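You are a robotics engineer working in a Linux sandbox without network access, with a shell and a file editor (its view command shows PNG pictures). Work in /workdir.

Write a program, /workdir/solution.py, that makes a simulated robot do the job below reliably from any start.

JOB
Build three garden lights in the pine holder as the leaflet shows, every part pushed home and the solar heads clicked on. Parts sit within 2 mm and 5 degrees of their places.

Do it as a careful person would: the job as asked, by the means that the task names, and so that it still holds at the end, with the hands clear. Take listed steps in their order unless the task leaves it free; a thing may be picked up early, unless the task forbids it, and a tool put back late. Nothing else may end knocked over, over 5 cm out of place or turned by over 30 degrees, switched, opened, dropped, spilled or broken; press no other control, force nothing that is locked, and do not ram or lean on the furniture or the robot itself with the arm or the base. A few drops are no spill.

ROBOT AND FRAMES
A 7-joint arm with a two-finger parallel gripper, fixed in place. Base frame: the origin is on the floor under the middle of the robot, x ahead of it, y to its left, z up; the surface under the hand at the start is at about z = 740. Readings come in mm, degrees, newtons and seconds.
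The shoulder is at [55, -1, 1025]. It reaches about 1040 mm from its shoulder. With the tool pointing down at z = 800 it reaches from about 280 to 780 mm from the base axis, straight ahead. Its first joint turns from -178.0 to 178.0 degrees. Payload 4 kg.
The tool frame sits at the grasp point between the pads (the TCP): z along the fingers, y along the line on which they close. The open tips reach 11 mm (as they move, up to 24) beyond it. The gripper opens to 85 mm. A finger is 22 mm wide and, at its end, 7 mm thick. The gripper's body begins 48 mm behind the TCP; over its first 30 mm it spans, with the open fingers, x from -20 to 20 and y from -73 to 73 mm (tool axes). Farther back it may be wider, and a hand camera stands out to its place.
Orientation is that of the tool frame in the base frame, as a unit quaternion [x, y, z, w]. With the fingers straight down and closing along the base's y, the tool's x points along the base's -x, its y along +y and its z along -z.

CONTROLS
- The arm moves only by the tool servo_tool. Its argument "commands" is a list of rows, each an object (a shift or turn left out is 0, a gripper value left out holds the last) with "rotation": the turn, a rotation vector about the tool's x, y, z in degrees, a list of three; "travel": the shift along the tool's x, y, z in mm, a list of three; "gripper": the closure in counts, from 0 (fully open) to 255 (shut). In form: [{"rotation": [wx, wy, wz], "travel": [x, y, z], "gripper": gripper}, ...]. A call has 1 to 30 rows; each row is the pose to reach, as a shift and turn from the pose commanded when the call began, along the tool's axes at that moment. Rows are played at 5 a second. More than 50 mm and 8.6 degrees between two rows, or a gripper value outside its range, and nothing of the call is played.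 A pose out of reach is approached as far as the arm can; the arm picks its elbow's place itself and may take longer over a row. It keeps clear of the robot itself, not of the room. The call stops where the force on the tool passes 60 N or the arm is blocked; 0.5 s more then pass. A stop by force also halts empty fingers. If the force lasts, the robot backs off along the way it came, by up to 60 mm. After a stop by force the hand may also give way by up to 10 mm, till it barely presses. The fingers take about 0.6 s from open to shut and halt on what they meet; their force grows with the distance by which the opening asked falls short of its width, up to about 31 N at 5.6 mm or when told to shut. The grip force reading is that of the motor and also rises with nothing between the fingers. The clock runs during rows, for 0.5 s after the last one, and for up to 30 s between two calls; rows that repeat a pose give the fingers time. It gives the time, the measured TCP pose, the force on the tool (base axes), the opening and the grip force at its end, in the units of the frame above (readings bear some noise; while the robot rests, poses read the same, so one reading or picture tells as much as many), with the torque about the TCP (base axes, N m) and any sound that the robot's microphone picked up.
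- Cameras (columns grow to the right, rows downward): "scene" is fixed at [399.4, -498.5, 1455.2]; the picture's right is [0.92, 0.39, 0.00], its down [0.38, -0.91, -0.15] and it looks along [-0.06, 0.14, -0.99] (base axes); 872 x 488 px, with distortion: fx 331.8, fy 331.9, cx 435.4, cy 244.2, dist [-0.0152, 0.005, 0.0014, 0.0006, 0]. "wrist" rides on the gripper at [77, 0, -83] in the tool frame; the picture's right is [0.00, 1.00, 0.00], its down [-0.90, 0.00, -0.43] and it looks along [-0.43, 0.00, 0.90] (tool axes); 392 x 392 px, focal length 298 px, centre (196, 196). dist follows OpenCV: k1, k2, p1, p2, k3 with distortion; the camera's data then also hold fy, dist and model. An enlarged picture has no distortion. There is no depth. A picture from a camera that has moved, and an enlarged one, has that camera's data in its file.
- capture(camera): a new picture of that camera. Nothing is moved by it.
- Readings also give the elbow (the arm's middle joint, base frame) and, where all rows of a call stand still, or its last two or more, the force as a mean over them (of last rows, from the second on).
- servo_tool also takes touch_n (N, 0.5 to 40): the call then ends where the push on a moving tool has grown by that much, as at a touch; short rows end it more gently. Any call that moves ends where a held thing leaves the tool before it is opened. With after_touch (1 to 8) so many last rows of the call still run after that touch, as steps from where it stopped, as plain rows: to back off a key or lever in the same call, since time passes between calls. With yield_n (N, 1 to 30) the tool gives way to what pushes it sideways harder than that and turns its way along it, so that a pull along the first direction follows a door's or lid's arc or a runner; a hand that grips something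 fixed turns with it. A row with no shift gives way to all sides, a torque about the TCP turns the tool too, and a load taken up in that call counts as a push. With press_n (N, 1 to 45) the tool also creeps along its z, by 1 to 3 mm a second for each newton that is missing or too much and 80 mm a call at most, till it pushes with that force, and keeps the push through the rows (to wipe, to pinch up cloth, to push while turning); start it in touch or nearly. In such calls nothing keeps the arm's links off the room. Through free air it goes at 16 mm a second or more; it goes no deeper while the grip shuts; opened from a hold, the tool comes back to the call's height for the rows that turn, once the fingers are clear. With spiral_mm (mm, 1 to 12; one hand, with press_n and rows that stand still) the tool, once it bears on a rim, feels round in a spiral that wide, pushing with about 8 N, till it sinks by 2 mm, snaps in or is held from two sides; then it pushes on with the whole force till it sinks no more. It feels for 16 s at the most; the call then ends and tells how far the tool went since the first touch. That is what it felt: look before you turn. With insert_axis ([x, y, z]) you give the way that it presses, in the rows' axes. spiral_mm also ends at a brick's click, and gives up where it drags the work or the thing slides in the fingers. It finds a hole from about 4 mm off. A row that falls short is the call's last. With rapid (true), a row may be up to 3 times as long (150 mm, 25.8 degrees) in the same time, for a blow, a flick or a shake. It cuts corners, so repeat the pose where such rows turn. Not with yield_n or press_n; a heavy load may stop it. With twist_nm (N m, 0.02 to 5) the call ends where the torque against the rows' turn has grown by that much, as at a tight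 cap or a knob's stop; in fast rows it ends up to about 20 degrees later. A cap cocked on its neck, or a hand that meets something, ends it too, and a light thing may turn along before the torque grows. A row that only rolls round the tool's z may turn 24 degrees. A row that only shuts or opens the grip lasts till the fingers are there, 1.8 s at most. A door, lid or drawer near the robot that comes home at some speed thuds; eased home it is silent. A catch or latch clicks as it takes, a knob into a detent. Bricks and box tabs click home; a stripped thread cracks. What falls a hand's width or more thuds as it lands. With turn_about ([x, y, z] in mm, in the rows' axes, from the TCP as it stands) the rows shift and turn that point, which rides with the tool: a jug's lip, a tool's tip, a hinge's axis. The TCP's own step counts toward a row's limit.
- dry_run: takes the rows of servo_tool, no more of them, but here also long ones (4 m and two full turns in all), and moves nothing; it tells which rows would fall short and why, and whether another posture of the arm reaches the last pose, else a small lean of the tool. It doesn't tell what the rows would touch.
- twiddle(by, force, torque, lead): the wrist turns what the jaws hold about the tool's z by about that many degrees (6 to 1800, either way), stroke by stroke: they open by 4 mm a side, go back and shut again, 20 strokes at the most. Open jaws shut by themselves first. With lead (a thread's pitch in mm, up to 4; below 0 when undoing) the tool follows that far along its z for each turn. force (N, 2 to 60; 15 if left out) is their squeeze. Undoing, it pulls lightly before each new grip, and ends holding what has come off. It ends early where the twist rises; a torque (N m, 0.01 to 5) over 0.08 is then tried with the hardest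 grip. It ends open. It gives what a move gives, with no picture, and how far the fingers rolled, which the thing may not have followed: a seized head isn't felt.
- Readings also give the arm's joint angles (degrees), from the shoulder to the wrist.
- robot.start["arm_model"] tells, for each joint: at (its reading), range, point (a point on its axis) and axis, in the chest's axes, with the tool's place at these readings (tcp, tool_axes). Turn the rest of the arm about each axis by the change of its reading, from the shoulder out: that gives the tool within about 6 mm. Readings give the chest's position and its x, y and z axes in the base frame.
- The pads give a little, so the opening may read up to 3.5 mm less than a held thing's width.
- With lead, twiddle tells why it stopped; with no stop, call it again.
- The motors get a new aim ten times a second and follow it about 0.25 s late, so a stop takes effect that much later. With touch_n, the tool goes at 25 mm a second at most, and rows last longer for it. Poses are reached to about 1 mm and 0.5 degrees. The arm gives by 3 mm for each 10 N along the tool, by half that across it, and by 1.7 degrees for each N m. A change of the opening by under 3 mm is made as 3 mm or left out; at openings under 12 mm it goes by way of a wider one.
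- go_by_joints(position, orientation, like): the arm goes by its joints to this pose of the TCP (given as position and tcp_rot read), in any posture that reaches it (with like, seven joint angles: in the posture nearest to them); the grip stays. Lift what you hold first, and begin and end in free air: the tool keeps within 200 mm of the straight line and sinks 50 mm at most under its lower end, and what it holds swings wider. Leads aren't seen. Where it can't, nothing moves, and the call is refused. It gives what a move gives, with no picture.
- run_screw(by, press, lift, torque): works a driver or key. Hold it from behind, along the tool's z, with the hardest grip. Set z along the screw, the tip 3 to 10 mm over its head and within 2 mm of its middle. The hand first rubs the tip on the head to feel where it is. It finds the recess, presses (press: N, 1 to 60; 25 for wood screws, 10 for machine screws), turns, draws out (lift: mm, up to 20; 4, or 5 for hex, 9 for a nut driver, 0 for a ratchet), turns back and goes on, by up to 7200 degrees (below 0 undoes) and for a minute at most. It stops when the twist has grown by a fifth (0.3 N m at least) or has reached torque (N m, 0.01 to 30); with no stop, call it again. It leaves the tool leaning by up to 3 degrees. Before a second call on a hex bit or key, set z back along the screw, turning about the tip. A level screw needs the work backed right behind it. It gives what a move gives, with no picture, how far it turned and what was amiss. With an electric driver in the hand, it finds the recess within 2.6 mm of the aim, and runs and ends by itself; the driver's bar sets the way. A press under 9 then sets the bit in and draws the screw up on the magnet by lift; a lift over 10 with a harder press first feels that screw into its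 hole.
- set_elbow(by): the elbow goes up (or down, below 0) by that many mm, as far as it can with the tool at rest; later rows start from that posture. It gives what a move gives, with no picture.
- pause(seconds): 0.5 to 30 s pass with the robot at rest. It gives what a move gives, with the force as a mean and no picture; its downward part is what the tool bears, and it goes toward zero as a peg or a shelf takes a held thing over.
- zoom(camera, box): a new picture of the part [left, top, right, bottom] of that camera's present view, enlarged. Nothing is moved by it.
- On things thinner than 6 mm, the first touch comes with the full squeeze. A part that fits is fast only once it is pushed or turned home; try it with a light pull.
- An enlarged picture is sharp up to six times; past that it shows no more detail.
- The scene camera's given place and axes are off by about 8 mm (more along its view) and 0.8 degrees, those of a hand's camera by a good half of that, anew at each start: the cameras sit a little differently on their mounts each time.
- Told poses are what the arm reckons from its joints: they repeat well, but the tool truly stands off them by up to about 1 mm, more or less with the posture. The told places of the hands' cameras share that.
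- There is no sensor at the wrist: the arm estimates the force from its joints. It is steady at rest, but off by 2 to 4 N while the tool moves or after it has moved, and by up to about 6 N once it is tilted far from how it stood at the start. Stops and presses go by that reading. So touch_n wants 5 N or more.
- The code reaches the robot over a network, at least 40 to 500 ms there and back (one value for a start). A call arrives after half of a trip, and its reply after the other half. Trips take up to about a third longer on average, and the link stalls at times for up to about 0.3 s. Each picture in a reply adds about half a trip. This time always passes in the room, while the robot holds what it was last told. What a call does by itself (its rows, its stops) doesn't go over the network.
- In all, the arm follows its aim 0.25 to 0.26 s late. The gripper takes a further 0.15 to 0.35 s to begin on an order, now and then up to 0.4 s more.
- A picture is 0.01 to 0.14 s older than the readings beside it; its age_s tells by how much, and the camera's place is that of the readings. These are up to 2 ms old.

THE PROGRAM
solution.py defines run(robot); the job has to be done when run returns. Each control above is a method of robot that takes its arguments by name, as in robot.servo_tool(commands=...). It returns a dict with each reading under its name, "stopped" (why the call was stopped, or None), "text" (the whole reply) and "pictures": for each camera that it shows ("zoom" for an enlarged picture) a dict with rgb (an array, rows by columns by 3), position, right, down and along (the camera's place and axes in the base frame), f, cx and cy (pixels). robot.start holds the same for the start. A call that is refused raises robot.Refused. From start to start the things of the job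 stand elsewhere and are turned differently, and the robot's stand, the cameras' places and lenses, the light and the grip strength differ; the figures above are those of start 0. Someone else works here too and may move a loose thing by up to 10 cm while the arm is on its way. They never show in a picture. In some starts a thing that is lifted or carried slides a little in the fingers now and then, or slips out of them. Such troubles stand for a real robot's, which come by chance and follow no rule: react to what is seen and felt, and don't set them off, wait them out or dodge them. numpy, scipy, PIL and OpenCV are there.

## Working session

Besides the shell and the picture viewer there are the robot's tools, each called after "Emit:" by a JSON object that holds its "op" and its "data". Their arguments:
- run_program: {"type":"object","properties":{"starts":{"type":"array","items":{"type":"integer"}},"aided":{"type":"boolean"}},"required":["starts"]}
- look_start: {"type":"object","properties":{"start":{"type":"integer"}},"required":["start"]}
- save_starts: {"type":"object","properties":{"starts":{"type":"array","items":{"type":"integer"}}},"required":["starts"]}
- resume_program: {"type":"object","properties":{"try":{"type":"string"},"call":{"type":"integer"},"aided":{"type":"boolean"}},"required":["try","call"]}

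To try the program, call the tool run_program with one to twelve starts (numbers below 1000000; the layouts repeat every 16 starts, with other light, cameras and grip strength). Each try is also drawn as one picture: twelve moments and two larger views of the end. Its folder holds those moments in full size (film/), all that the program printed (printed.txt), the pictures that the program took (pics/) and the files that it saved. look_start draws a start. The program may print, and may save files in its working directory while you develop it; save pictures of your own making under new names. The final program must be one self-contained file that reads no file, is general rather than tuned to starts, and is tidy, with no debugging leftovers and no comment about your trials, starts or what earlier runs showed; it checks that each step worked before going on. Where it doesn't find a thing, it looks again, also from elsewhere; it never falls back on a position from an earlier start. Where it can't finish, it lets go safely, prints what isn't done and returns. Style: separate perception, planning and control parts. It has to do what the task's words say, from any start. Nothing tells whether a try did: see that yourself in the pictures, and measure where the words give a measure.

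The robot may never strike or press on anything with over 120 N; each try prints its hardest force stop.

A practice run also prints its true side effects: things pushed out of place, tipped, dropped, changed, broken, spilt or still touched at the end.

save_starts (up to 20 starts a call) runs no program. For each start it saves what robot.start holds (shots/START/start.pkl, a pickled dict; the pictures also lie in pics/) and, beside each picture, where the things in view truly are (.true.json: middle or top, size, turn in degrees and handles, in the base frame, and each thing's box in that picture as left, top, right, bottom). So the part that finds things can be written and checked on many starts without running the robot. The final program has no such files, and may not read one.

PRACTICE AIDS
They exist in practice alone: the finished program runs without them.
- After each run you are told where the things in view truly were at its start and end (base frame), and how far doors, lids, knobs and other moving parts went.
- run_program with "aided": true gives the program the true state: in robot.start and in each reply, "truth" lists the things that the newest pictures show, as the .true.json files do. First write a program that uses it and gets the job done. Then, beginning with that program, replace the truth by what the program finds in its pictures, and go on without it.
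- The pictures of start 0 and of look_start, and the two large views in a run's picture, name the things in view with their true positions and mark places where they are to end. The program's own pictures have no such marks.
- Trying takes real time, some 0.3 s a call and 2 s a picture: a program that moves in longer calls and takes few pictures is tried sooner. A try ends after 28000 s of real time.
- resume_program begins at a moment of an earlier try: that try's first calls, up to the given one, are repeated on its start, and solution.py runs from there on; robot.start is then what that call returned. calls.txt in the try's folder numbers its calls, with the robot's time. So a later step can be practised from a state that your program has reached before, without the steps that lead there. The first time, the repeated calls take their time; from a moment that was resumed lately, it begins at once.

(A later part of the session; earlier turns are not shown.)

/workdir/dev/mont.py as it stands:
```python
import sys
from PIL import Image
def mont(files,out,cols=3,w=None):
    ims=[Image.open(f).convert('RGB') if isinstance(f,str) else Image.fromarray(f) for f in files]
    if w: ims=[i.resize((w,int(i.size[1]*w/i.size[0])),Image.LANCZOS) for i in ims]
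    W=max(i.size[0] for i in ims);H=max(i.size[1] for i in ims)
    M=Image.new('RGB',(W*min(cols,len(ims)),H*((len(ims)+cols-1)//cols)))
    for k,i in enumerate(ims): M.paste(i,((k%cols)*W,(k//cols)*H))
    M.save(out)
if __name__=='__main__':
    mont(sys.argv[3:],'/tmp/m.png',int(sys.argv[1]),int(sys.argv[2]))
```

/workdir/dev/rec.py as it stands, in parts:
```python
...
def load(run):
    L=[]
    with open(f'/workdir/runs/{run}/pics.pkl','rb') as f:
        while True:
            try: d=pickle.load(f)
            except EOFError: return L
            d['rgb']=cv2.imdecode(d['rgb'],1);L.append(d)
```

Emit:
{"op": "run_program", "data": {"starts": [161,162,163,164,165,166,167,168,169,170,171,175], "aided": false}}

```text
start 161: the program ran to its end; ended at 1363 s after 754 calls; force stops 0; side effects: none; picture: runs/039_start161/film.png
truly, at the start (base frame, mm): ground spike middle [61.0, 590.0, 773.0], turned -53.0 degrees; steel stem middle [173.0, 674.0, 802.0], turned -53.0 degrees; reflector base middle [406.0, 143.0, 777.0], turned -137.0 degrees; ribbed lens middle [232.0, 362.0, 762.0], turned -101.0 degrees; ground spike middle [102.0, 534.0, 773.0], turned -53.0 degrees; steel stem middle [215.0, 618.0, 802.0], turned -53.0 degrees; reflector base middle [642.0, 442.0, 777.0], turned -42.0 degrees; ribbed lens middle [475.0, 187.0, 762.0], turned -81.0 degrees; ground spike middle [144.0, 478.0, 773.0], turned -53.0 degrees; steel stem middle [257.0, 562.0, 802.0], turned -53.0 degrees; reflector base middle [887.0, 146.0, 777.0], turned 25.0 degrees; ribbed lens middle [654.0, -93.0, 762.0], turned -54.0 degrees; solar head middle [527.0, 73.0, 750.0], turned 0.0 degrees; solar head middle [396.0, 286.0, 750.0], turned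 115.0 degrees; solar head middle [701.0, -8.0, 750.0], turned 107.0 degrees; parts board middle [147.0, 567.0, 756.0], turned -53.0 degrees
truly, at the end (base frame, mm): steel stem middle [350.0, 435.0, 870.0], turned -69.0 degrees; reflector base middle [506.0, 279.0, 935.0], turned 73.0 degrees; ribbed lens middle [428.0, 357.0, 963.0], turned -118.0 degrees; ground spike middle [506.0, 279.0, 794.0], turned -147.0 degrees; steel stem middle [506.0, 279.0, 870.0], turned -100.0 degrees; reflector base middle [350.0, 435.0, 935.0], turned -13.0 degrees; ribbed lens middle [350.0, 435.0, 963.0], turned 53.0 degrees; steel stem middle [428.0, 357.0, 870.0], turned -85.0 degrees; reflector base middle [428.0, 357.0, 935.0], turned 54.0 degrees; ribbed lens middle [506.0, 279.0, 964.0], turned -11.0 degrees; solar head middle [506.0, 279.0, 990.0], turned -44.0 degrees; solar head middle [350.0, 435.0, 990.0], turned 135.0 degrees; solar head middle [428.0, 358.0, 990.0], turned 135.0 degrees
The lights are built.

start 162: the program ran to its end; ended at 1247 s after 803 calls; force stops 0; side effects: none; picture: runs/039_start162/film.png
truly, at the start (base frame, mm): ground spike middle [515.0, -60.0, 773.0], turned -122.0 degrees; steel stem middle [635.0, -134.0, 802.0], turned -122.0 degrees; reflector base middle [169.0, -534.0, 777.0], turned 80.0 degrees; ribbed lens middle [191.0, -318.0, 762.0], turned 32.0 degrees; ground spike middle [479.0, -119.0, 773.0], turned -122.0 degrees; steel stem middle [598.0, -193.0, 802.0], turned -122.0 degrees; reflector base middle [409.0, -657.0, 777.0], turned -66.0 degrees; ribbed lens middle [99.0, -414.0, 762.0], turned 20.0 degrees; ground spike middle [442.0, -179.0, 773.0], turned -122.0 degrees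; steel stem middle [561.0, -253.0, 802.0], turned -122.0 degrees; reflector base middle [238.0, -716.0, 777.0], turned 109.0 degrees; ribbed lens middle [-82.0, -606.0, 762.0], turned 149.0 degrees; solar head middle [264.0, -370.0, 750.0], turned -145.0 degrees; solar head middle [34.0, -504.0, 750.0], turned 159.0 degrees; solar head middle [-90.0, -718.0, 750.0], turned -26.0 degrees; dish block middle [128.0, -721.0, 751.0], turned -135.0 degrees
truly, at the end (base frame, mm): ground spike middle [245.0, -541.0, 794.0], turned -95.0 degrees; steel stem middle [245.0, -541.0, 870.0], turned 163.0 degrees; reflector base middle [400.0, -385.0, 935.0], turned -115.0 degrees; ribbed lens middle [245.0, -541.0, 963.0], turned 31.0 degrees; ground spike middle [400.0, -385.0, 794.0], turned 25.0 degrees; steel stem middle [322.0, -463.0, 870.0], turned 177.0 degrees; reflector base middle [322.0, -463.0, 935.0], turned -53.0 degrees; ribbed lens middle [322.0, -463.0, 964.0], turned 45.0 degrees; ground spike middle [322.0, -463.0, 794.0], turned -79.0 degrees; steel stem middle [400.0, -385.0, 870.0], turned -138.0 degrees; reflector base middle [245.0, -541.0, 935.0], turned -164.0 degrees; ribbed lens middle [400.0, -385.0, 963.0], turned -150.0 degrees; solar head middle [400.0, -385.0, 990.0], turned 45.0 degrees; solar head middle [322.0, -463.0, 990.0], turned -135.0 degrees; solar head middle [245.0, -541.0, 990.0], turned 46.0 degrees
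Setback: the arm was stopped on its way.
Setback: the fingers met something beside the ribbed lens.
Setback: the arm was stopped on its way.
The lights are built.

start 163: the program ran to its end; ended at 1079 s after 728 calls; force stops 0; side effects: none; picture: runs/039_start163/film.png
truly, at the start (base frame, mm): ground spike middle [665.0, -54.0, 773.0], turned -130.0 degrees; steel stem middle [773.0, -143.0, 802.0], turned -130.0 degrees; reflector base middle [306.0, -323.0, 777.0], turned -126.0 degrees; ribbed lens middle [271.0, -460.0, 762.0], turned -127.0 degrees; ground spike middle [620.0, -108.0, 773.0], turned -130.0 degrees; steel stem middle [729.0, -197.0, 802.0], turned -130.0 degrees; reflector base middle [297.0, -784.0, 777.0], turned 73.0 degrees; ribbed lens middle [179.0, -431.0, 762.0], turned -133.0 degrees; ground spike middle [576.0, -162.0, 773.0], turned -130.0 degrees; steel stem middle [684.0, -251.0, 802.0], turned -130.0 degrees; reflector base middle [244.0, -570.0, 777.0], turned 133.0 degrees; ribbed lens middle [113.0, -608.0, 762.0], turned 13.0 degrees; solar head middle [549.0, -541.0, 750.0], turned 11.0 degrees; solar head middle [455.0, -589.0, 750.0], turned -29.0 degrees; solar head middle [62.0, -703.0, 750.0], turned 170.0 degrees
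truly, at the end (base frame, mm): ground spike middle [505.0, -350.0, 794.0], turned 77.0 degrees; steel stem middle [505.0, -350.0, 870.0], turned -159.0 degrees; reflector base middle [428.0, -427.0, 935.0], turned -111.0 degrees; ribbed lens middle [506.0, -350.0, 963.0], turned 31.0 degrees; ground spike middle [428.0, -427.0, 794.0], turned 14.0 degrees; steel stem middle [428.0, -427.0, 870.0], turned -159.0 degrees; reflector base middle [350.0, -505.0, 935.0], turned 108.0 degrees; ribbed lens middle [428.0, -427.0, 963.0], turned -102.0 degrees; ground spike middle [350.0, -505.0, 794.0], turned 125.0 degrees; steel stem middle [350.0, -505.0, 870.0], turned -172.0 degrees; reflector base middle [506.0, -350.0, 935.0], turned 161.0 degrees; ribbed lens middle [350.0, -505.0, 963.0], turned 44.0 degrees; solar head middle [428.0, -427.0, 990.0], turned 45.0 degrees; solar head middle [350.0, -505.0, 990.0], turned 45.0 degrees; solar head middle [506.0, -350.0, 990.0], turned -135.0 degrees
The lights are built.

start 164: the program ran to its end; ended at 1221 s after 767 calls; force stops 0; side effects: none; picture: runs/039_start164/film.png
truly, at the start (base frame, mm): ground spike middle [85.0, 615.0, 773.0], turned -33.0 degrees; steel stem middle [162.0, 732.0, 802.0], turned -33.0 degrees; reflector base middle [615.0, 521.0, 777.0], turned 133.0 degrees; ribbed lens middle [440.0, 318.0, 762.0], turned 176.0 degrees; ground spike middle [144.0, 576.0, 773.0], turned -33.0 degrees; steel stem middle [221.0, 694.0, 802.0], turned -33.0 degrees; reflector base middle [566.0, 213.0, 777.0], turned 133.0 degrees; ribbed lens middle [424.0, 159.0, 762.0], turned 136.0 degrees; ground spike middle [203.0, 538.0, 773.0], turned -33.0 degrees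; steel stem middle [279.0, 656.0, 802.0], turned -33.0 degrees; reflector base middle [504.0, 105.0, 777.0], turned 10.0 degrees; ribbed lens middle [811.0, 48.0, 762.0], turned 58.0 degrees; solar head middle [515.0, 438.0, 750.0], turned 8.0 degrees; solar head middle [628.0, 81.0, 750.0], turned 103.0 degrees; solar head middle [666.0, -54.0, 750.0], turned 159.0 degrees; parts board middle [174.0, 623.0, 756.0], turned -33.0 degrees
truly, at the end (base frame, mm): ground spike middle [385.0, 470.0, 794.0], turned 123.0 degrees; steel stem middle [385.0, 470.0, 870.0], turned -47.0 degrees; reflector base middle [540.0, 315.0, 935.0], turned 118.0 degrees; ribbed lens middle [385.0, 470.0, 963.0], turned -168.0 degrees; ground spike middle [464.0, 392.0, 794.0], turned 150.0 degrees; steel stem middle [464.0, 392.0, 870.0], turned -62.0 degrees; reflector base middle [385.0, 470.0, 935.0], turned -106.0 degrees; ribbed lens middle [464.0, 392.0, 963.0], turned 151.0 degrees; ground spike middle [540.0, 315.0, 794.0], turned 13.0 degrees; steel stem middle [540.0, 315.0, 870.0], turned -77.0 degrees; reflector base middle [464.0, 392.0, 935.0], turned 40.0 degrees; ribbed lens middle [541.0, 315.0, 963.0], turned 103.0 degrees; solar head middle [385.0, 470.0, 990.0], turned 135.0 degrees; solar head middle [541.0, 315.0, 990.0], turned 135.0 degrees; solar head middle [464.0, 392.0, 990.0], turned 135.0 degrees
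Setback: the solar head is not between the fingers.
The lights are built.

start 165: the program ran to its end; ended at 1156 s after 774 calls; force stops 0; side effects: none; picture: runs/039_start165/film.png
truly, at the start (base frame, mm): ground spike middle [504.0, 363.0, 773.0], turned -91.0 degrees; steel stem middle [644.0, 360.0, 802.0], turned -91.0 degrees; reflector base middle [824.0, -370.0, 777.0], turned 107.0 degrees; ribbed lens middle [424.0, -227.0, 762.0], turned -75.0 degrees; ground spike middle [502.0, 293.0, 773.0], turned -91.0 degrees; steel stem middle [642.0, 290.0, 802.0], turned -91.0 degrees; reflector base middle [663.0, -121.0, 777.0], turned 126.0 degrees; ribbed lens middle [549.0, -91.0, 762.0], turned 11.0 degrees; ground spike middle [500.0, 223.0, 773.0], turned -91.0 degrees; steel stem middle [641.0, 220.0, 802.0], turned -91.0 degrees; reflector base middle [564.0, -322.0, 777.0], turned 12.0 degrees; ribbed lens middle [543.0, -205.0, 762.0], turned -166.0 degrees; solar head middle [423.0, -426.0, 750.0], turned -134.0 degrees; solar head middle [543.0, -527.0, 750.0], turned 91.0 degrees; solar head middle [447.0, -107.0, 750.0], turned 64.0 degrees; dish block middle [650.0, -370.0, 751.0], turned -90.0 degrees
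truly, at the end (base frame, mm): ground spike middle [605.0, -159.0, 794.0], turned 58.0 degrees; steel stem middle [604.0, 60.0, 870.0], turned -121.0 degrees; reflector base middle [605.0, -159.0, 935.0], turned 134.0 degrees; ribbed lens middle [605.0, -159.0, 963.0], turned -102.0 degrees; ground spike middle [605.0, -50.0, 794.0], turned 63.0 degrees; steel stem middle [605.0, -159.0, 870.0], turned -139.0 degrees; reflector base middle [605.0, 60.0, 935.0], turned 113.0 degrees; ribbed lens middle [605.0, 60.0, 964.0], turned 12.0 degrees; ground spike middle [604.0, 60.0, 794.0], turned -145.0 degrees; steel stem middle [605.0, -50.0, 870.0], turned -105.0 degrees; reflector base middle [605.0, -50.0, 935.0], turned 43.0 degrees; ribbed lens middle [605.0, -50.0, 963.0], turned -75.0 degrees; solar head middle [605.0, -49.0, 990.0], turned -90.0 degrees; solar head middle [605.0, -160.0, 990.0], turned 90.0 degrees; solar head middle [605.0, 60.0, 990.0], turned 90.0 degrees
Setback: the arm was stopped on its way.
Setback: the ribbed lens is not on the light.
The lights are built.

start 166: the program ran to its end; ended at 1186 s after 771 calls; force stops 0; side effects: none; picture: runs/039_start166/film.png
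truly, at the start (base frame, mm): ground spike middle [66.0, 584.0, 773.0], turned -16.0 degrees; steel stem middle [104.0, 720.0, 802.0], turned -16.0 degrees; reflector base middle [558.0, 102.0, 777.0], turned -132.0 degrees; ribbed lens middle [517.0, 217.0, 762.0], turned 145.0 degrees; ground spike middle [134.0, 565.0, 773.0], turned -16.0 degrees; steel stem middle [172.0, 701.0, 802.0], turned -16.0 degrees; reflector base middle [436.0, 336.0, 777.0], turned 37.0 degrees; ribbed lens middle [506.0, 50.0, 762.0], turned -35.0 degrees; ground spike middle [201.0, 547.0, 773.0], turned -16.0 degrees; steel stem middle [239.0, 682.0, 802.0], turned -16.0 degrees; reflector base middle [579.0, 11.0, 777.0], turned -144.0 degrees; ribbed lens middle [881.0, 190.0, 762.0], turned 139.0 degrees; solar head middle [655.0, 482.0, 750.0], turned 141.0 degrees; solar head middle [311.0, 326.0, 750.0], turned 175.0 degrees; solar head middle [702.0, -82.0, 750.0], turned 116.0 degrees
truly, at the end (base frame, mm): ground spike middle [350.0, 505.0, 794.0], turned 47.0 degrees; steel stem middle [350.0, 505.0, 870.0], turned -46.0 degrees; reflector base middle [505.0, 350.0, 935.0], turned -102.0 degrees; ribbed lens middle [350.0, 505.0, 963.0], turned 174.0 degrees; steel stem middle [428.0, 427.0, 870.0], turned -61.0 degrees; reflector base middle [350.0, 505.0, 935.0], turned 66.0 degrees; ribbed lens middle [428.0, 427.0, 963.0], turned 8.0 degrees; ground spike middle [505.0, 350.0, 794.0], turned -137.0 degrees; steel stem middle [505.0, 350.0, 870.0], turned -45.0 degrees; reflector base middle [428.0, 427.0, 935.0], turned -70.0 degrees; ribbed lens middle [505.0, 350.0, 964.0], turned 170.0 degrees; solar head middle [428.0, 428.0, 990.0], turned 135.0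 degrees; solar head middle [506.0, 350.0, 990.0], turned 135.0 degrees; solar head middle [350.0, 505.0, 990.0], turned 136.0 degrees
The lights are built.

start 167: the program ran to its end; ended at 1247 s after 785 calls; force stops 0; side effects: none; picture: runs/039_start167/film.png
truly, at the start (base frame, mm): ground spike middle [552.0, -194.0, 773.0], turned -124.0 degrees; steel stem middle [669.0, -271.0, 802.0], turned -124.0 degrees; reflector base middle [33.0, -841.0, 777.0], turned -105.0 degrees; ribbed lens middle [275.0, -410.0, 762.0], turned 161.0 degrees; ground spike middle [513.0, -252.0, 773.0], turned -124.0 degrees; steel stem middle [631.0, -330.0, 802.0], turned -124.0 degrees; reflector base middle [338.0, -672.0, 777.0], turned 21.0 degrees; ribbed lens middle [171.0, -625.0, 762.0], turned -165.0 degrees; ground spike middle [475.0, -310.0, 773.0], turned -124.0 degrees; steel stem middle [592.0, -388.0, 802.0], turned -124.0 degrees; reflector base middle [376.0, -863.0, 777.0], turned -92.0 degrees; ribbed lens middle [188.0, -449.0, 762.0], turned 114.0 degrees; solar head middle [68.0, -648.0, 750.0], turned 38.0 degrees; solar head middle [131.0, -705.0, 750.0], turned 134.0 degrees; solar head middle [-45.0, -733.0, 750.0], turned 179.0 degrees; parts board middle [560.0, -283.0, 756.0], turned -124.0 degrees
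truly, at the end (base frame, mm): ground spike middle [393.0, -534.0, 794.0], turned 124.0 degrees; steel stem middle [393.0, -534.0, 870.0], turned 175.0 degrees; reflector base middle [471.0, -455.0, 935.0], turned -59.0 degrees; ribbed lens middle [393.0, -534.0, 964.0], turned 162.0 degrees; ground spike middle [315.0, -611.0, 794.0], turned 102.0 degrees; steel stem middle [471.0, -455.0, 870.0], turned -139.0 degrees; ground spike middle [471.0, -455.0, 794.0], turned 127.0 degrees; steel stem middle [315.0, -611.0, 870.0], turned -169.0 degrees; reflector base middle [393.0, -534.0, 935.0], turned -77.0 degrees; ribbed lens middle [471.0, -455.0, 963.0], turned 145.0 degrees; solar head middle [393.0, -534.0, 990.0], turned 45.0 degrees; solar head middle [471.0, -455.0, 990.0], turned -135.0 degrees; solar head middle [315.0, -612.0, 990.0], turned -135.0 degrees
The lights are built.

start 168: the program ran to its end; ended at 1168 s after 751 calls; force stops 0; side effects: none; picture: runs/039_start168/film.png
truly, at the start (base frame, mm): ground spike middle [546.0, -98.0, 773.0], turned -119.0 degrees; steel stem middle [668.0, -167.0, 802.0], turned -119.0 degrees; reflector base middle [351.0, -289.0, 777.0], turned 68.0 degrees; ribbed lens middle [494.0, -534.0, 762.0], turned -141.0 degrees; ground spike middle [511.0, -159.0, 773.0], turned -119.0 degrees; steel stem middle [634.0, -228.0, 802.0], turned -119.0 degrees; reflector base middle [97.0, -838.0, 777.0], turned 38.0 degrees; ribbed lens middle [236.0, -328.0, 762.0], turned -70.0 degrees; ground spike middle [477.0, -220.0, 773.0], turned -119.0 degrees; steel stem middle [600.0, -289.0, 802.0], turned -119.0 degrees; reflector base middle [213.0, -777.0, 764.0], turned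 118.0 degrees; ribbed lens middle [492.0, -743.0, 762.0], turned 154.0 degrees; solar head middle [257.0, -439.0, 750.0], turned 37.0 degrees; solar head middle [76.0, -620.0, 750.0], turned -119.0 degrees; solar head middle [-33.0, -747.0, 750.0], turned -61.0 degrees; dish block middle [204.0, -654.0, 751.0], turned -137.0 degrees
truly, at the end (base frame, mm): ground spike middle [427.0, -428.0, 794.0], turned 146.0 degrees; steel stem middle [350.0, -505.0, 870.0], turned -172.0 degrees; reflector base middle [506.0, -350.0, 935.0], turned 66.0 degrees; ribbed lens middle [427.0, -428.0, 963.0], turned -146.0 degrees; ground spike middle [350.0, -505.0, 794.0], turned 125.0 degrees; steel stem middle [427.0, -428.0, 870.0], turned -166.0 degrees; reflector base middle [427.0, -428.0, 935.0], turned 81.0 degrees; ribbed lens middle [506.0, -350.0, 963.0], turned -58.0 degrees; ground spike middle [506.0, -349.0, 794.0], turned -42.0 degrees; steel stem middle [506.0, -349.0, 870.0], turned -135.0 degrees; reflector base middle [350.0, -505.0, 935.0], turned -36.0 degrees; ribbed lens middle [350.0, -505.0, 963.0], turned 155.0 degrees; solar head middle [427.0, -428.0, 990.0], turned 45.0 degrees; solar head middle [506.0, -350.0, 990.0], turned -134.0 degrees; solar head middle [350.0, -505.0, 990.0], turned 45.0 degrees
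The lights are built.

start 169: the program ran to its end; ended at 1018 s after 716 calls; force stops 0; side effects: none; picture: runs/039_start169/film.png
truly, at the start (base frame, mm): ground spike middle [703.0, -22.0, 773.0], turned -132.0 degrees; steel stem middle [807.0, -117.0, 802.0], turned -132.0 degrees; reflector base middle [381.0, -693.0, 777.0], turned -74.0 degrees; ribbed lens middle [428.0, -554.0, 762.0], turned 45.0 degrees; ground spike middle [656.0, -74.0, 773.0], turned -132.0 degrees; steel stem middle [760.0, -168.0, 802.0], turned -132.0 degrees; reflector base middle [25.0, -676.0, 777.0], turned -122.0 degrees; ribbed lens middle [101.0, -482.0, 762.0], turned 17.0 degrees; ground spike middle [609.0, -126.0, 773.0], turned -132.0 degrees; steel stem middle [713.0, -220.0, 802.0], turned -132.0 degrees; reflector base middle [279.0, -438.0, 777.0], turned 2.0 degrees; ribbed lens middle [118.0, -729.0, 762.0], turned 133.0 degrees; solar head middle [359.0, -262.0, 750.0], turned 86.0 degrees; solar head middle [487.0, -471.0, 750.0], turned -8.0 degrees; solar head middle [207.0, -497.0, 750.0], turned -130.0 degrees
truly, at the end (base frame, mm): ground spike middle [385.0, -470.0, 794.0], turned 57.0 degrees; steel stem middle [540.0, -315.0, 870.0], turned -146.0 degrees; reflector base middle [385.0, -470.0, 935.0], turned -59.0 degrees; ribbed lens middle [541.0, -315.0, 963.0], turned 45.0 degrees; ground spike middle [463.0, -392.0, 794.0], turned 32.0 degrees; steel stem middle [463.0, -392.0, 870.0], turned -161.0 degrees; reflector base middle [541.0, -315.0, 935.0], turned -61.0 degrees; ribbed lens middle [463.0, -393.0, 964.0], turned 60.0 degrees; ground spike middle [540.0, -315.0, 794.0], turned 39.0 degrees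; steel stem middle [385.0, -470.0, 870.0], turned -176.0 degrees; reflector base middle [463.0, -392.0, 935.0], turned 16.0 degrees; ribbed lens middle [385.0, -470.0, 963.0], turned 176.0 degrees; solar head middle [385.0, -470.0, 990.0], turned 45.0 degrees; solar head middle [541.0, -315.0, 990.0], turned -135.0 degrees; solar head middle [463.0, -393.0, 990.0], turned -135.0 degrees
The lights are built.

start 170: the program ran to its end; ended at 1192 s after 746 calls; force stops 0; side effects: none; picture: runs/039_start170/film.png
truly, at the start (base frame, mm): ground spike middle [519.0, 367.0, 773.0], turned -84.0 degrees; steel stem middle [659.0, 381.0, 802.0], turned -84.0 degrees; reflector base middle [425.0, -194.0, 777.0], turned 158.0 degrees; ribbed lens middle [727.0, -344.0, 762.0], turned 92.0 degrees; ground spike middle [526.0, 297.0, 773.0], turned -84.0 degrees; steel stem middle [666.0, 311.0, 802.0], turned -84.0 degrees; reflector base middle [444.0, -474.0, 777.0], turned -50.0 degrees; ribbed lens middle [503.0, 35.0, 762.0], turned -34.0 degrees; ground spike middle [533.0, 228.0, 773.0], turned -84.0 degrees; steel stem middle [673.0, 241.0, 802.0], turned -84.0 degrees; reflector base middle [560.0, -273.0, 777.0], turned 55.0 degrees; ribbed lens middle [490.0, -388.0, 762.0], turned -121.0 degrees; solar head middle [528.0, -61.0, 750.0], turned 38.0 degrees; solar head middle [508.0, -177.0, 750.0], turned -175.0 degrees; solar head middle [555.0, -516.0, 750.0], turned 113.0 degrees
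truly, at the end (base frame, mm): ground spike middle [605.0, 110.0, 794.0], turned 103.0 degrees; steel stem middle [605.0, 110.0, 870.0], turned -98.0 degrees; reflector base middle [605.0, 0.0, 935.0], turned -171.0 degrees; ribbed lens middle [605.0, -110.0, 963.0], turned 107.0 degrees; ground spike middle [605.0, 0.0, 794.0], turned -139.0 degrees; steel stem middle [605.0, 0.0, 870.0], turned -109.0 degrees; reflector base middle [605.0, -110.0, 935.0], turned -21.0 degrees; ribbed lens middle [605.0, 110.0, 963.0], turned -151.0 degrees; ground spike middle [605.0, -110.0, 794.0], turned 170.0 degrees; steel stem middle [605.0, -110.0, 870.0], turned -126.0 degrees; reflector base middle [605.0, 110.0, 935.0], turned 102.0 degrees; ribbed lens middle [605.0, 0.0, 963.0], turned -76.0 degrees; solar head middle [605.0, 110.0, 990.0], turned 90.0 degrees; solar head middle [605.0, 1.0, 990.0], turned -90.0 degrees; solar head middle [605.0, -110.0, 990.0], turned 90.0 degrees
The lights are built.

start 171: the program ran to its end; ended at 1022 s after 711 calls; force stops 0; side effects: none; picture: runs/039_start171/film.png
truly, at the start (base frame, mm): ground spike middle [462.0, 560.0, 773.0], turned -88.0 degrees; steel stem middle [602.0, 564.0, 802.0], turned -88.0 degrees; reflector base middle [616.0, 118.0, 777.0], turned 120.0 degrees; ribbed lens middle [383.0, -290.0, 762.0], turned 122.0 degrees; ground spike middle [464.0, 490.0, 773.0], turned -88.0 degrees; steel stem middle [604.0, 494.0, 802.0], turned -88.0 degrees; reflector base middle [761.0, -43.0, 777.0], turned 178.0 degrees; ribbed lens middle [500.0, -205.0, 762.0], turned 95.0 degrees; ground spike middle [466.0, 420.0, 773.0], turned -88.0 degrees; steel stem middle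 [607.0, 424.0, 802.0], turned -88.0 degrees; reflector base middle [688.0, -163.0, 777.0], turned 86.0 degrees; ribbed lens middle [482.0, -297.0, 762.0], turned 121.0 degrees; solar head middle [525.0, -91.0, 750.0], turned 97.0 degrees; solar head middle [459.0, 11.0, 750.0], turned 161.0 degrees; solar head middle [364.0, -157.0, 750.0], turned -108.0 degrees; parts board middle [519.0, 491.0, 756.0], turned -88.0 degrees
truly, at the end (base frame, mm): ground spike middle [555.0, 39.0, 794.0], turned 121.0 degrees; steel stem middle [555.0, 260.0, 870.0], turned -105.0 degrees; reflector base middle [555.0, 260.0, 935.0], turned 179.0 degrees; ribbed lens middle [555.0, 260.0, 963.0], turned -164.0 degrees; ground spike middle [555.0, 150.0, 794.0], turned -139.0 degrees; steel stem middle [555.0, 150.0, 870.0], turned -119.0 degrees; reflector base middle [555.0, 39.0, 935.0], turned 178.0 degrees; ribbed lens middle [555.0, 150.0, 964.0], turned 141.0 degrees; steel stem middle [555.0, 39.0, 870.0], turned -134.0 degrees; reflector base middle [555.0, 150.0, 935.0], turned 117.0 degrees; ribbed lens middle [555.0, 39.0, 963.0], turned 151.0 degrees; solar head middle [555.0, 39.0, 990.0], turned 90.0 degrees; solar head middle [555.0, 260.0, 990.0], turned -90.0 degrees; solar head middle [556.0, 150.0, 990.0], turned -90.0 degrees
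The lights are built.

start 175: the program ran to its end; ended at 2095 s after 931 calls; force stops 0; side effects: pl dish on the floor; picture: runs/039_start175/film.png
truly, at the start (base frame, mm): ground spike middle [400.0, 231.0, 773.0], turned -71.0 degrees; steel stem middle [532.0, 277.0, 802.0], turned -71.0 degrees; reflector base middle [450.0, -459.0, 777.0], turned -55.0 degrees; ribbed lens middle [373.0, -324.0, 762.0], turned -7.0 degrees; ground spike middle [423.0, 165.0, 773.0], turned -71.0 degrees; steel stem middle [556.0, 211.0, 802.0], turned -71.0 degrees; reflector base middle [474.0, -217.0, 777.0], turned 38.0 degrees; ribbed lens middle [377.0, -201.0, 762.0], turned 138.0 degrees; ground spike middle [447.0, 99.0, 773.0], turned -71.0 degrees; steel stem middle [579.0, 145.0, 802.0], turned -71.0 degrees; reflector base middle [729.0, -459.0, 777.0], turned -120.0 degrees; ribbed lens middle [493.0, -297.0, 762.0], turned 79.0 degrees; solar head middle [518.0, -613.0, 750.0], turned -68.0 degrees; solar head middle [648.0, -162.0, 750.0], turned -124.0 degrees; solar head middle [755.0, -346.0, 750.0], turned 47.0 degrees; parts board middle [476.0, 183.0, 756.0], turned -71.0 degrees
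truly, at the end (base frame, mm): ground spike middle [555.0, -259.0, 794.0], turned -8.0 degrees; steel stem middle [555.0, -260.0, 870.0], turned -139.0 degrees; reflector base middle [555.0, -40.0, 935.0], turned -9.0 degrees; ribbed lens middle [555.0, -150.0, 963.0], turned 23.0 degrees; steel stem middle [555.0, -40.0, 870.0], turned -101.0 degrees; reflector base middle [138.0, -111.0, 69.0], turned 126.0 degrees; ribbed lens middle [363.0, -207.0, 762.0], turned 155.0 degrees; ground spike middle [555.0, -40.0, 794.0], turned 15.0 degrees; steel stem middle [555.0, -150.0, 870.0], turned -70.0 degrees; reflector base middle [555.0, -150.0, 935.0], turned -89.0 degrees; ribbed lens middle [555.0, -40.0, 963.0], turned -101.0 degrees; solar head middle [555.0, -150.0, 990.0], turned -90.0 degrees; solar head middle [555.0, -40.0, 990.0], turned -90.0 degrees; solar head middle [755.0, -346.0, 750.0], turned 47.0 degrees
Setback: the arm was stopped on its way.
Setback: no reflector base could be gripped.
Setback: no reflector base could be gripped.
Setback: no reflector base could be gripped.
Not done: the reflector base of light 3, the ribbed lens of light 3, the solar head of light 3.
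```

```bash
cd /workdir && cmp solution.py dev/keep/core_039.py && echo same; ls runs | tail -15; ls runs/039_start167 runs/039_start175; cat runs/039_start175/printed.txt; cat runs/039_start167/printed.txt
```

```text
same
037_start159
037_start160
038_start150
039_start161
039_start162
039_start163
039_start164
039_start165
039_start166
039_start167
039_start168
039_start169
039_start170
039_start171
039_start175
runs/039_start167:
calls.txt
film
film.png
pics
printed.txt
solution.py

runs/039_start175:
calls.txt
film
film.png
pics
printed.txt
solution.py
Setback: the arm was stopped on its way.
Setback: no reflector base could be gripped.
Setback: no reflector base could be gripped.
Setback: no reflector base could be gripped.
Not done: the reflector base of light 3, the ribbed lens of light 3, the solar head of light 3.
The lights are built.
```

View /workdir/runs/039_start167/film.png

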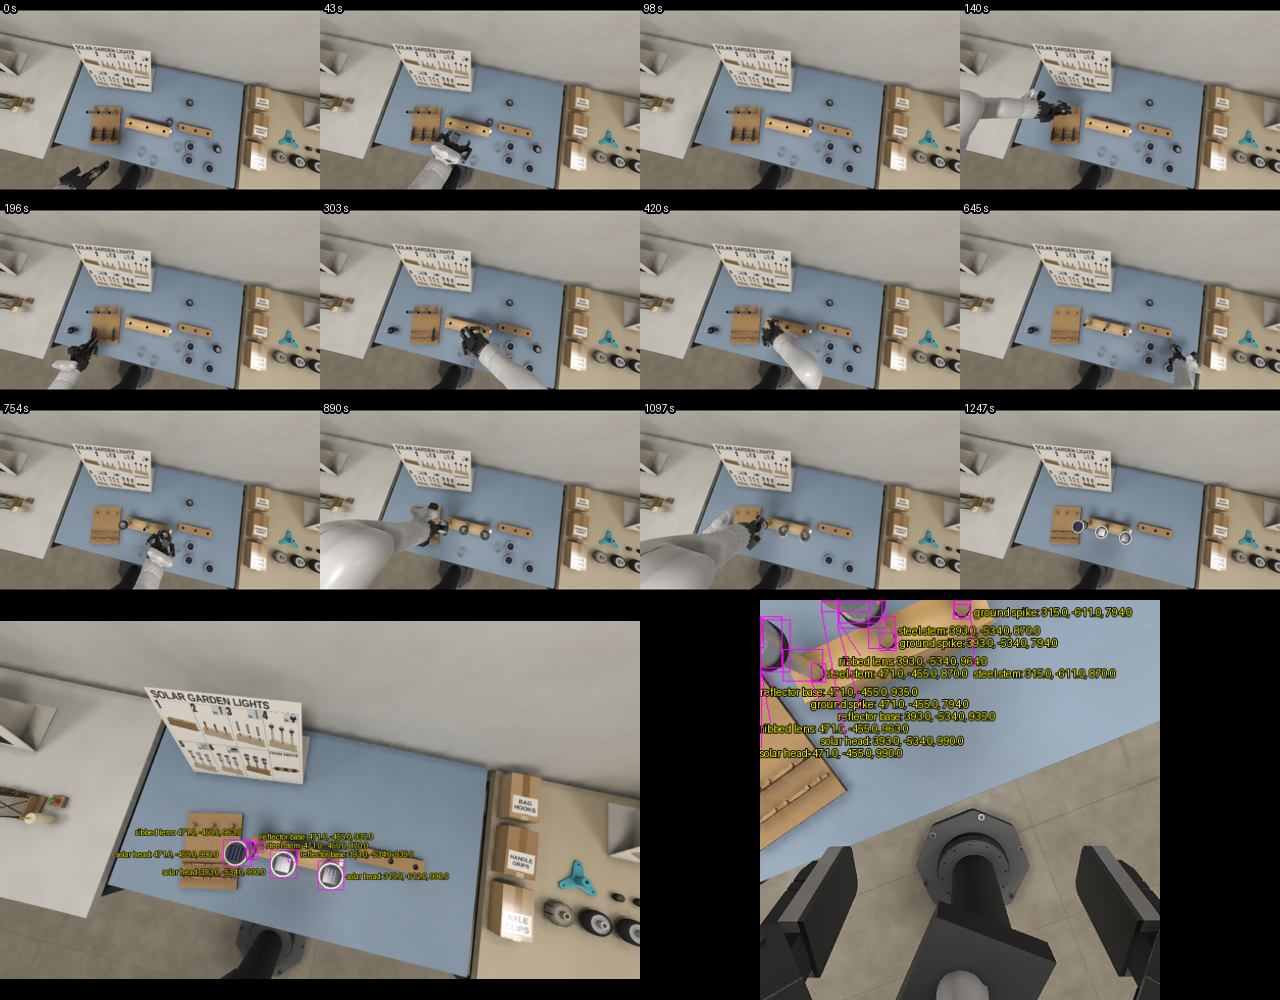

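View /workdir/runs/039_start175/film.png

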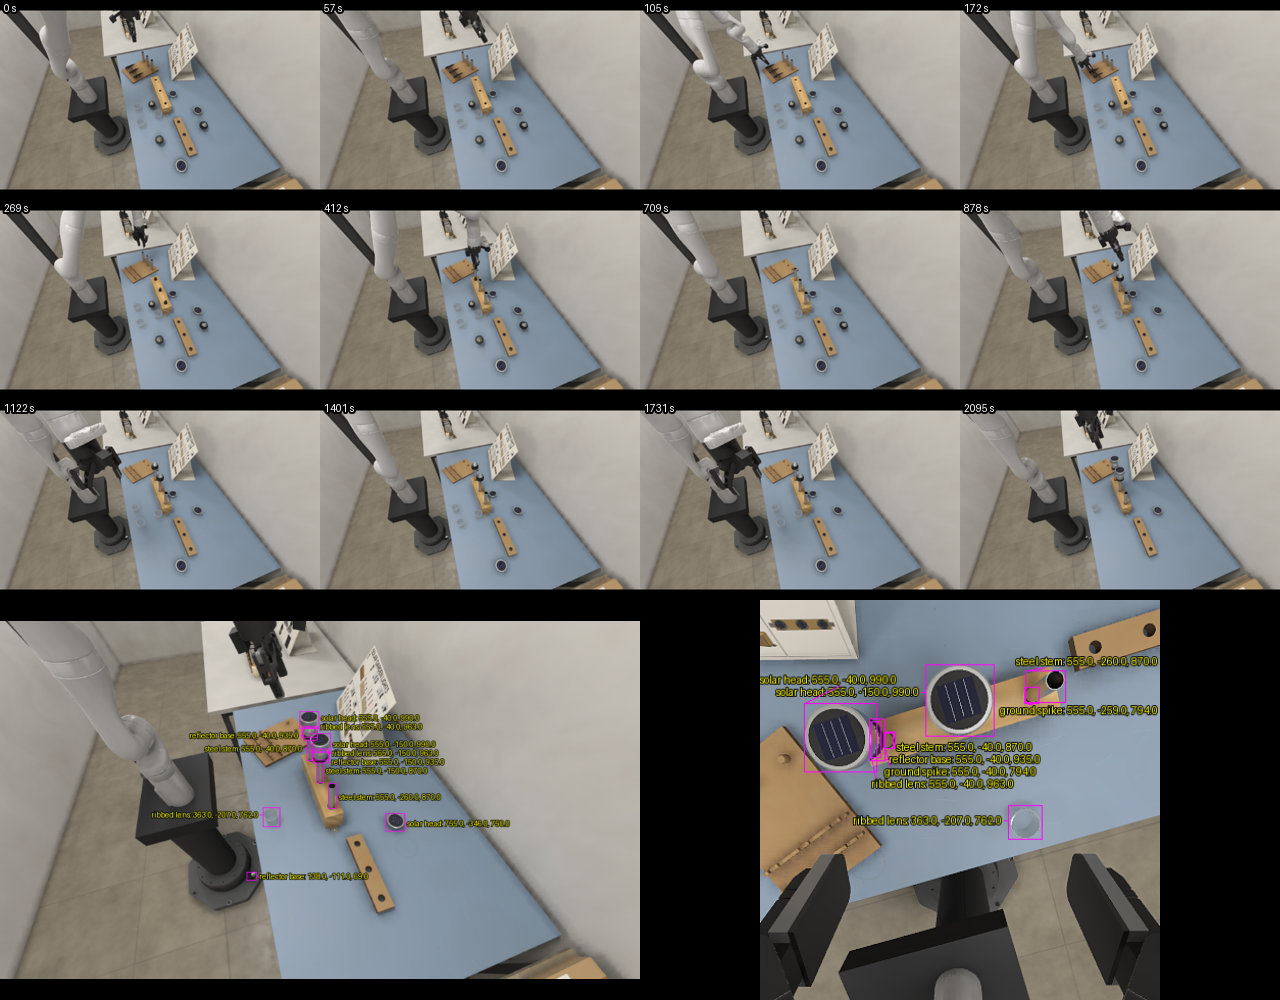

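```bash
cd /workdir && for s in 175 162 164 165; do echo "== $s"; cat runs/039_start$s/printed.txt; grep -n -i -E "left|slip|thud|stopp|drop" runs/039_start$s/calls.txt | cut -c1-260 | grep -v -i "touch" | head -20; done; head -5 runs/039_start175/calls.txt | cut -c1-300; cat dev/pm.py; ls runs/039_start175/pics | wc -l
```

```text
== 175
Setback: the arm was stopped on its way.
Setback: no reflector base could be gripped.
Setback: no reflector base could be gripped.
Setback: no reflector base could be gripped.
Not done: the reflector base of light 3, the ribbed lens of light 3, the solar head of light 3.
== 162
Setback: the arm was stopped on its way.
Setback: the fingers met something beside the ribbed lens.
Setback: the arm was stopped on its way.
The lights are built.
== 164
Setback: the solar head is not between the fingers.
The lights are built.
== 165
Setback: the arm was stopped on its way.
Setback: the ribbed lens is not on the light.
The lights are built.
1 0.1 s capture
2 8.3 s go_by_joints
3 10.8 s go_by_joints
4 11.8 s pause
5 11.9 s capture
import sys,glob,cv2,numpy as np
from PIL import Image
from mont import mont
run=sys.argv[1];ims=[]
for n in sys.argv[3:]:
    f=glob.glob(f'/workdir/runs/{run}/pics/{int(n):03d}_*.png')[0]
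    im=cv2.resize(np.array(Image.open(f).convert('RGB')),(392,392),interpolation=cv2.INTER_AREA);cv2.putText(im,n,(4,20),0,.7,(255,255,0),2);ims.append(im)
mont(ims,'/tmp/m.png',int(sys.argv[2]))
572
```

```bash
cd /workdir && awk '$2>560 && $2<760' runs/039_start175/calls.txt | tr '\n' ';' | cut -c1-4000; echo; ls runs/039_start175/pics | grep png | head -150 | tr '\n' ' '; python3 - <<'E'
import json,glob
for f in sorted(glob.glob('/workdir/runs/039_start175/pics/*.json'))[40:130]:
    d=json.load(open(f)); print(f.split('/')[-1], [round(x) for x in d.get('position',[0,0,0])], d.get('time_s'))
E
```

```text
357 568.1 s go_by_joints;358 569.2 s pause;359 569.3 s capture;360 571.4 s go_by_joints;361 572.5 s pause;362 572.5 s capture;363 604.1 s go_by_joints;364 605.2 s pause;365 605.3 s capture;366 607.5 s go_by_joints;367 608.6 s pause;368 608.7 s capture;369 610.8 s go_by_joints;370 611.9 s pause;371 611.9 s capture;372 614.0 s go_by_joints;373 615.1 s pause;374 615.1 s capture;375 615.5 s zoom;376 620.6 s go_by_joints;377 621.6 s pause;378 621.7 s capture;379 635.1 s go_by_joints;380 636.2 s pause;381 636.3 s capture;382 638.6 s go_by_joints;383 639.7 s pause;384 639.7 s capture;385 640.1 s zoom;386 642.8 s zoom;387 653.1 s go_by_joints;388 654.1 s pause;389 654.2 s capture;390 654.6 s zoom;391 662.2 s zoom;392 672.2 s go_by_joints;393 673.3 s pause;394 673.4 s capture;395 673.7 s zoom;396 681.5 s zoom;397 689.2 s zoom;398 699.1 s go_by_joints;399 700.2 s pause;400 700.3 s capture;401 700.6 s zoom;402 709.3 s zoom;403 718.1 s zoom;404 750.1 s servo_tool;405 753.0 s go_by_joints;406 755.8 s go_by_joints;407 757.1 s go_by_joints;408 758.2 s pause;409 758.2 s zoom;410 759.7 s servo_tool;

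000_scene.png 000_wrist.png 001_scene.png 006_wrist.png 010_wrist.png 013_wrist.png 017_wrist.png 020_wrist.png 024_wrist.png 028_wrist.png 032_wrist.png 037_wrist.png 038_zoom.png 039_zoom.png 040_zoom.png 041_zoom.png 043_zoom.png 044_zoom.png 045_zoom.png 048_wrist.png 049_zoom.png 051_zoom.png 052_zoom.png 053_zoom.png 054_zoom.png 057_wrist.png 058_zoom.png 059_zoom.png 061_zoom.png 064_wrist.png 065_zoom.png 067_zoom.png 068_zoom.png 069_zoom.png 073_wrist.png 080_zoom.png 093_zoom.png 098_zoom.png 106_zoom.png 119_zoom.png 125_zoom.png 138_zoom.png 142_zoom.png 149_zoom.png 162_zoom.png 168_zoom.png 178_zoom.png 182_zoom.png 188_zoom.png 200_zoom.png 206_zoom.png 215_zoom.png 220_zoom.png 226_zoom.png 249_zoom.png 252_zoom.png 264_zoom.png 268_zoom.png 274_zoom.png 296_zoom.png 299_zoom.png 311_zoom.png 315_zoom.png 320_zoom.png 344_zoom.png 349_zoom.png 361_zoom.png 365_zoom.png 373_wrist.png 374_zoom.png 375_zoom.png 376_zoom.png 381_wrist.png 382_zoom.png 383_zoom.png 384_zoom.png 386_zoom.png 387_zoom.png 388_zoom.png 389_zoom.png 392_wrist.png 393_zoom.png 394_zoom.png 396_zoom.png 399_wrist.png 400_zoom.png 403_wrist.png 406_wrist.png 410_wrist.png 413_wrist.png 416_wrist.png 419_wrist.png 420_zoom.png 423_wrist.png 427_wrist.png 430_wrist.png 431_zoom.png 432_zoom.png 435_wrist.png 436_zoom.png 437_zoom.png 441_wrist.png 442_zoom.png 443_zoom.png 444_zoom.png 447_wrist.png 448_zoom.png 449_zoom.png 451_zoom.png 458_zoom.png 469_zoom.png 473_zoom.png 479_zoom.png 501_zoom.png 505_zoom.png 517_zoom.png 521_zoom.png 527_zoom.png 548_zoom.png 554_zoom.png 557_wrist.png 558_zoom.png 559_zoom.png 560_zoom.png 561_zoom.png 566_wrist.png 567_zoom.png 568_zoom.png 569_zoom.png 570_zoom.png 571_zoom.png 572_zoom.png 573_zoom.png 574_zoom.png 577_wrist.png 578_zoom.png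 579_zoom.png 581_zoom.png 582_zoom.png 583_zoom.png 584_zoom.png 587_wrist.png 588_zoom.png 589_zoom.png 592_wrist.png 595_wrist.png 599_wrist.png 602_wrist.png 605_wrist.png 606_zoom.png 125_zoom.json [447, 173, 973] None
138_zoom.json [447, 172, 893] None
142_zoom.json [447, 172, 972] None
149_zoom.json [616, -47, 858] None
162_zoom.json [615, -47, 868] None
168_zoom.json [487, 112, 963] None
178_zoom.json [487, 112, 884] None
182_zoom.json [487, 112, 964] None
188_zoom.json [527, 67, 841] None
200_zoom.json [526, 67, 851] None
206_zoom.json [587, 332, 1009] None
215_zoom.json [587, 330, 931] None
220_zoom.json [587, 330, 1011] None
226_zoom.json [623, -299, 1042] None
249_zoom.json [622, -298, 1079] None
252_zoom.json [654, 125, 1010] None
264_zoom.json [654, 125, 929] None
268_zoom.json [653, 126, 1009] None
274_zoom.json [630, -171, 1041] None
296_zoom.json [631, -171, 1076] None
299_zoom.json [623, 250, 1010] None
311_zoom.json [623, 249, 930] None
315_zoom.json [621, 249, 1010] None
320_zoom.json [634, -40, 1041] None
344_zoom.json [634, -40, 1077] None
349_zoom.json [538, -200, 958] None
361_zoom.json [537, -201, 878] None
365_zoom.json [537, -200, 957] None
373_wrist.json [588, -202, 1280] None
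374_zoom.json [588, -202, 1280] None
375_zoom.json [588, -202, 1280] None
376_zoom.json [588, -202, 1280] None
381_wrist.json [395, -456, 1280] None
382_zoom.json [395, -456, 1280] None
383_zoom.json [395, -456, 1280] None
384_zoom.json [395, -456, 1280] None
386_zoom.json [395, -456, 1280] None
387_zoom.json [395, -456, 1280] None
388_zoom.json [395, -456, 1280] None
389_zoom.json [395, -456, 1280] None
392_wrist.json [553, -278, 1280] None
393_zoom.json [553, -278, 1280] None
394_zoom.json [553, -278, 1280] None
396_zoom.json [553, -278, 1280] None
399_wrist.json [624, -52, 1280] None
400_zoom.json [624, -52, 1280] None
403_wrist.json [594, 184, 1280] None
406_wrist.json [495, 408, 1278] None
410_wrist.json [496, 409, 1282] None
413_wrist.json [595, 183, 1283] None
416_wrist.json [624, -52, 1283] None
419_wrist.json [554, -279, 1282] None
420_zoom.json [554, -279, 1282] None
423_wrist.json [395, -456, 1282] None
427_wrist.json [346, -390, 1270] None
430_wrist.json [481, -238, 1270] None
431_zoom.json [481, -238, 1270] None
432_zoom.json [481, -238, 1270] None
435_wrist.json [542, -45, 1270] None
436_zoom.json [542, -45, 1270] None
437_zoom.json [542, -45, 1270] None
441_wrist.json [517, 156, 1270] None
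442_zoom.json [517, 156, 1270] None
443_zoom.json [516, 156, 1270] None
444_zoom.json [517, 156, 1270] None
447_wrist.json [435, 351, 1266] None
448_zoom.json [435, 351, 1266] None
449_zoom.json [435, 351, 1266] None
451_zoom.json [435, 351, 1266] None
458_zoom.json [506, -514, 949] None
469_zoom.json [505, -514, 870] None
473_zoom.json [505, -514, 950] None
479_zoom.json [632, -41, 1072] None
501_zoom.json [633, -40, 1107] None
505_zoom.json [764, -479, 971] None
517_zoom.json [762, -479, 889] None
521_zoom.json [762, -479, 970] None
527_zoom.json [594, -151, 1091] None
548_zoom.json [594, -150, 1127] None
554_zoom.json [630, -171, 1182] None
557_wrist.json [601, -165, 1280] None
558_zoom.json [601, -165, 1280] None
559_zoom.json [601, -165, 1280] None
560_zoom.json [601, -165, 1280] None
561_zoom.json [601, -165, 1280] None
566_wrist.json [395, -456, 1280] None
567_zoom.json [395, -456, 1280] None
568_zoom.json [395, -456, 1280] None
569_zoom.json [395, -456, 1280] None
570_zoom.json [395, -456, 1280] None
```

```bash
cd /workdir && wc -l solution.py && grep -n "stopped on its way" -B25 -A8 solution.py | head -120
```

```text
2251 solution.py
1791-        """Go slowly along a route until something is touched. Tells whether the way was free."""
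1792-        return self.follow(route, step=4, touch_n=self.TOUCH)
1793-
1794-    def swing(self, joints):
1795-        """Go to a posture by the joints. If that is refused, try with the elbow a little aside
1796-        of it, and lastly go the same way by rows."""
1797-        way = [self.kinematics.forward(stop) for stop in np.linspace(self.joints, joints, 12)[1:]]
1798-        pose = way[-1]
1799-        for aside in (0, -12, -24):
1800-            try:
1801-                reading = self.robot.go_by_joints(
1802-                    position=pose.p.tolist(), like=(joints + aside * self.SWIVEL).tolist(),
1803-                    orientation=Rotation.from_matrix(pose.R).as_quat().tolist())
1804-            except self.robot.Refused:
1805-                continue
1806-            return self._note(reading, pose)
1807-        return self.follow(way)
1808-
1809-    def take(self, route):
1810-        """Swing through some postures. Gives up, and tells so, where the wrist goes astray."""
1811-        for joints in route:
1812-            before = self.joints
1813-            if not self.swing(joints):
1814-                if "blocked" in str(self.reading["stopped"]):
1815-                    self.swing(before)
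1816:                raise Setback("the arm was stopped on its way")
1817-            if joints is not route[-1] and abs(self.joints[4] - joints[4]) > 35:
1818-                return False
1819-        return True
1820-
1821-    def settle(self):
1822-        """Let the arm come to rest, so that its reading holds for the next pictures."""
1823-        if not self.still:
1824-            self._note(self.robot.pause(seconds=0.5), self.commanded)
```

```bash
cd /workdir/dev && python3 pm.py 039_start175 3 349 361 365 373 381 392 && sed -n 325,345p ../runs/039_start175/calls.txt
```

```text
325 465.5 s go_by_joints
326 467.6 s go_by_joints
327 468.6 s pause
328 470.8 s servo_tool
329 472.9 s go_by_joints
330 474.9 s servo_tool
331 475.9 s pause
332 476.0 s capture
333 476.3 s zoom
334 480.1 s zoom
335 485.2 s zoom
336 501.1 s go_by_joints
337 503.4 s go_by_joints
338 504.4 s pause
339 504.5 s capture
340 504.8 s zoom
341 509.4 s zoom
342 514.7 s zoom
343 519.2 s zoom
344 523.1 s zoom
345 527.9 s zoom
```

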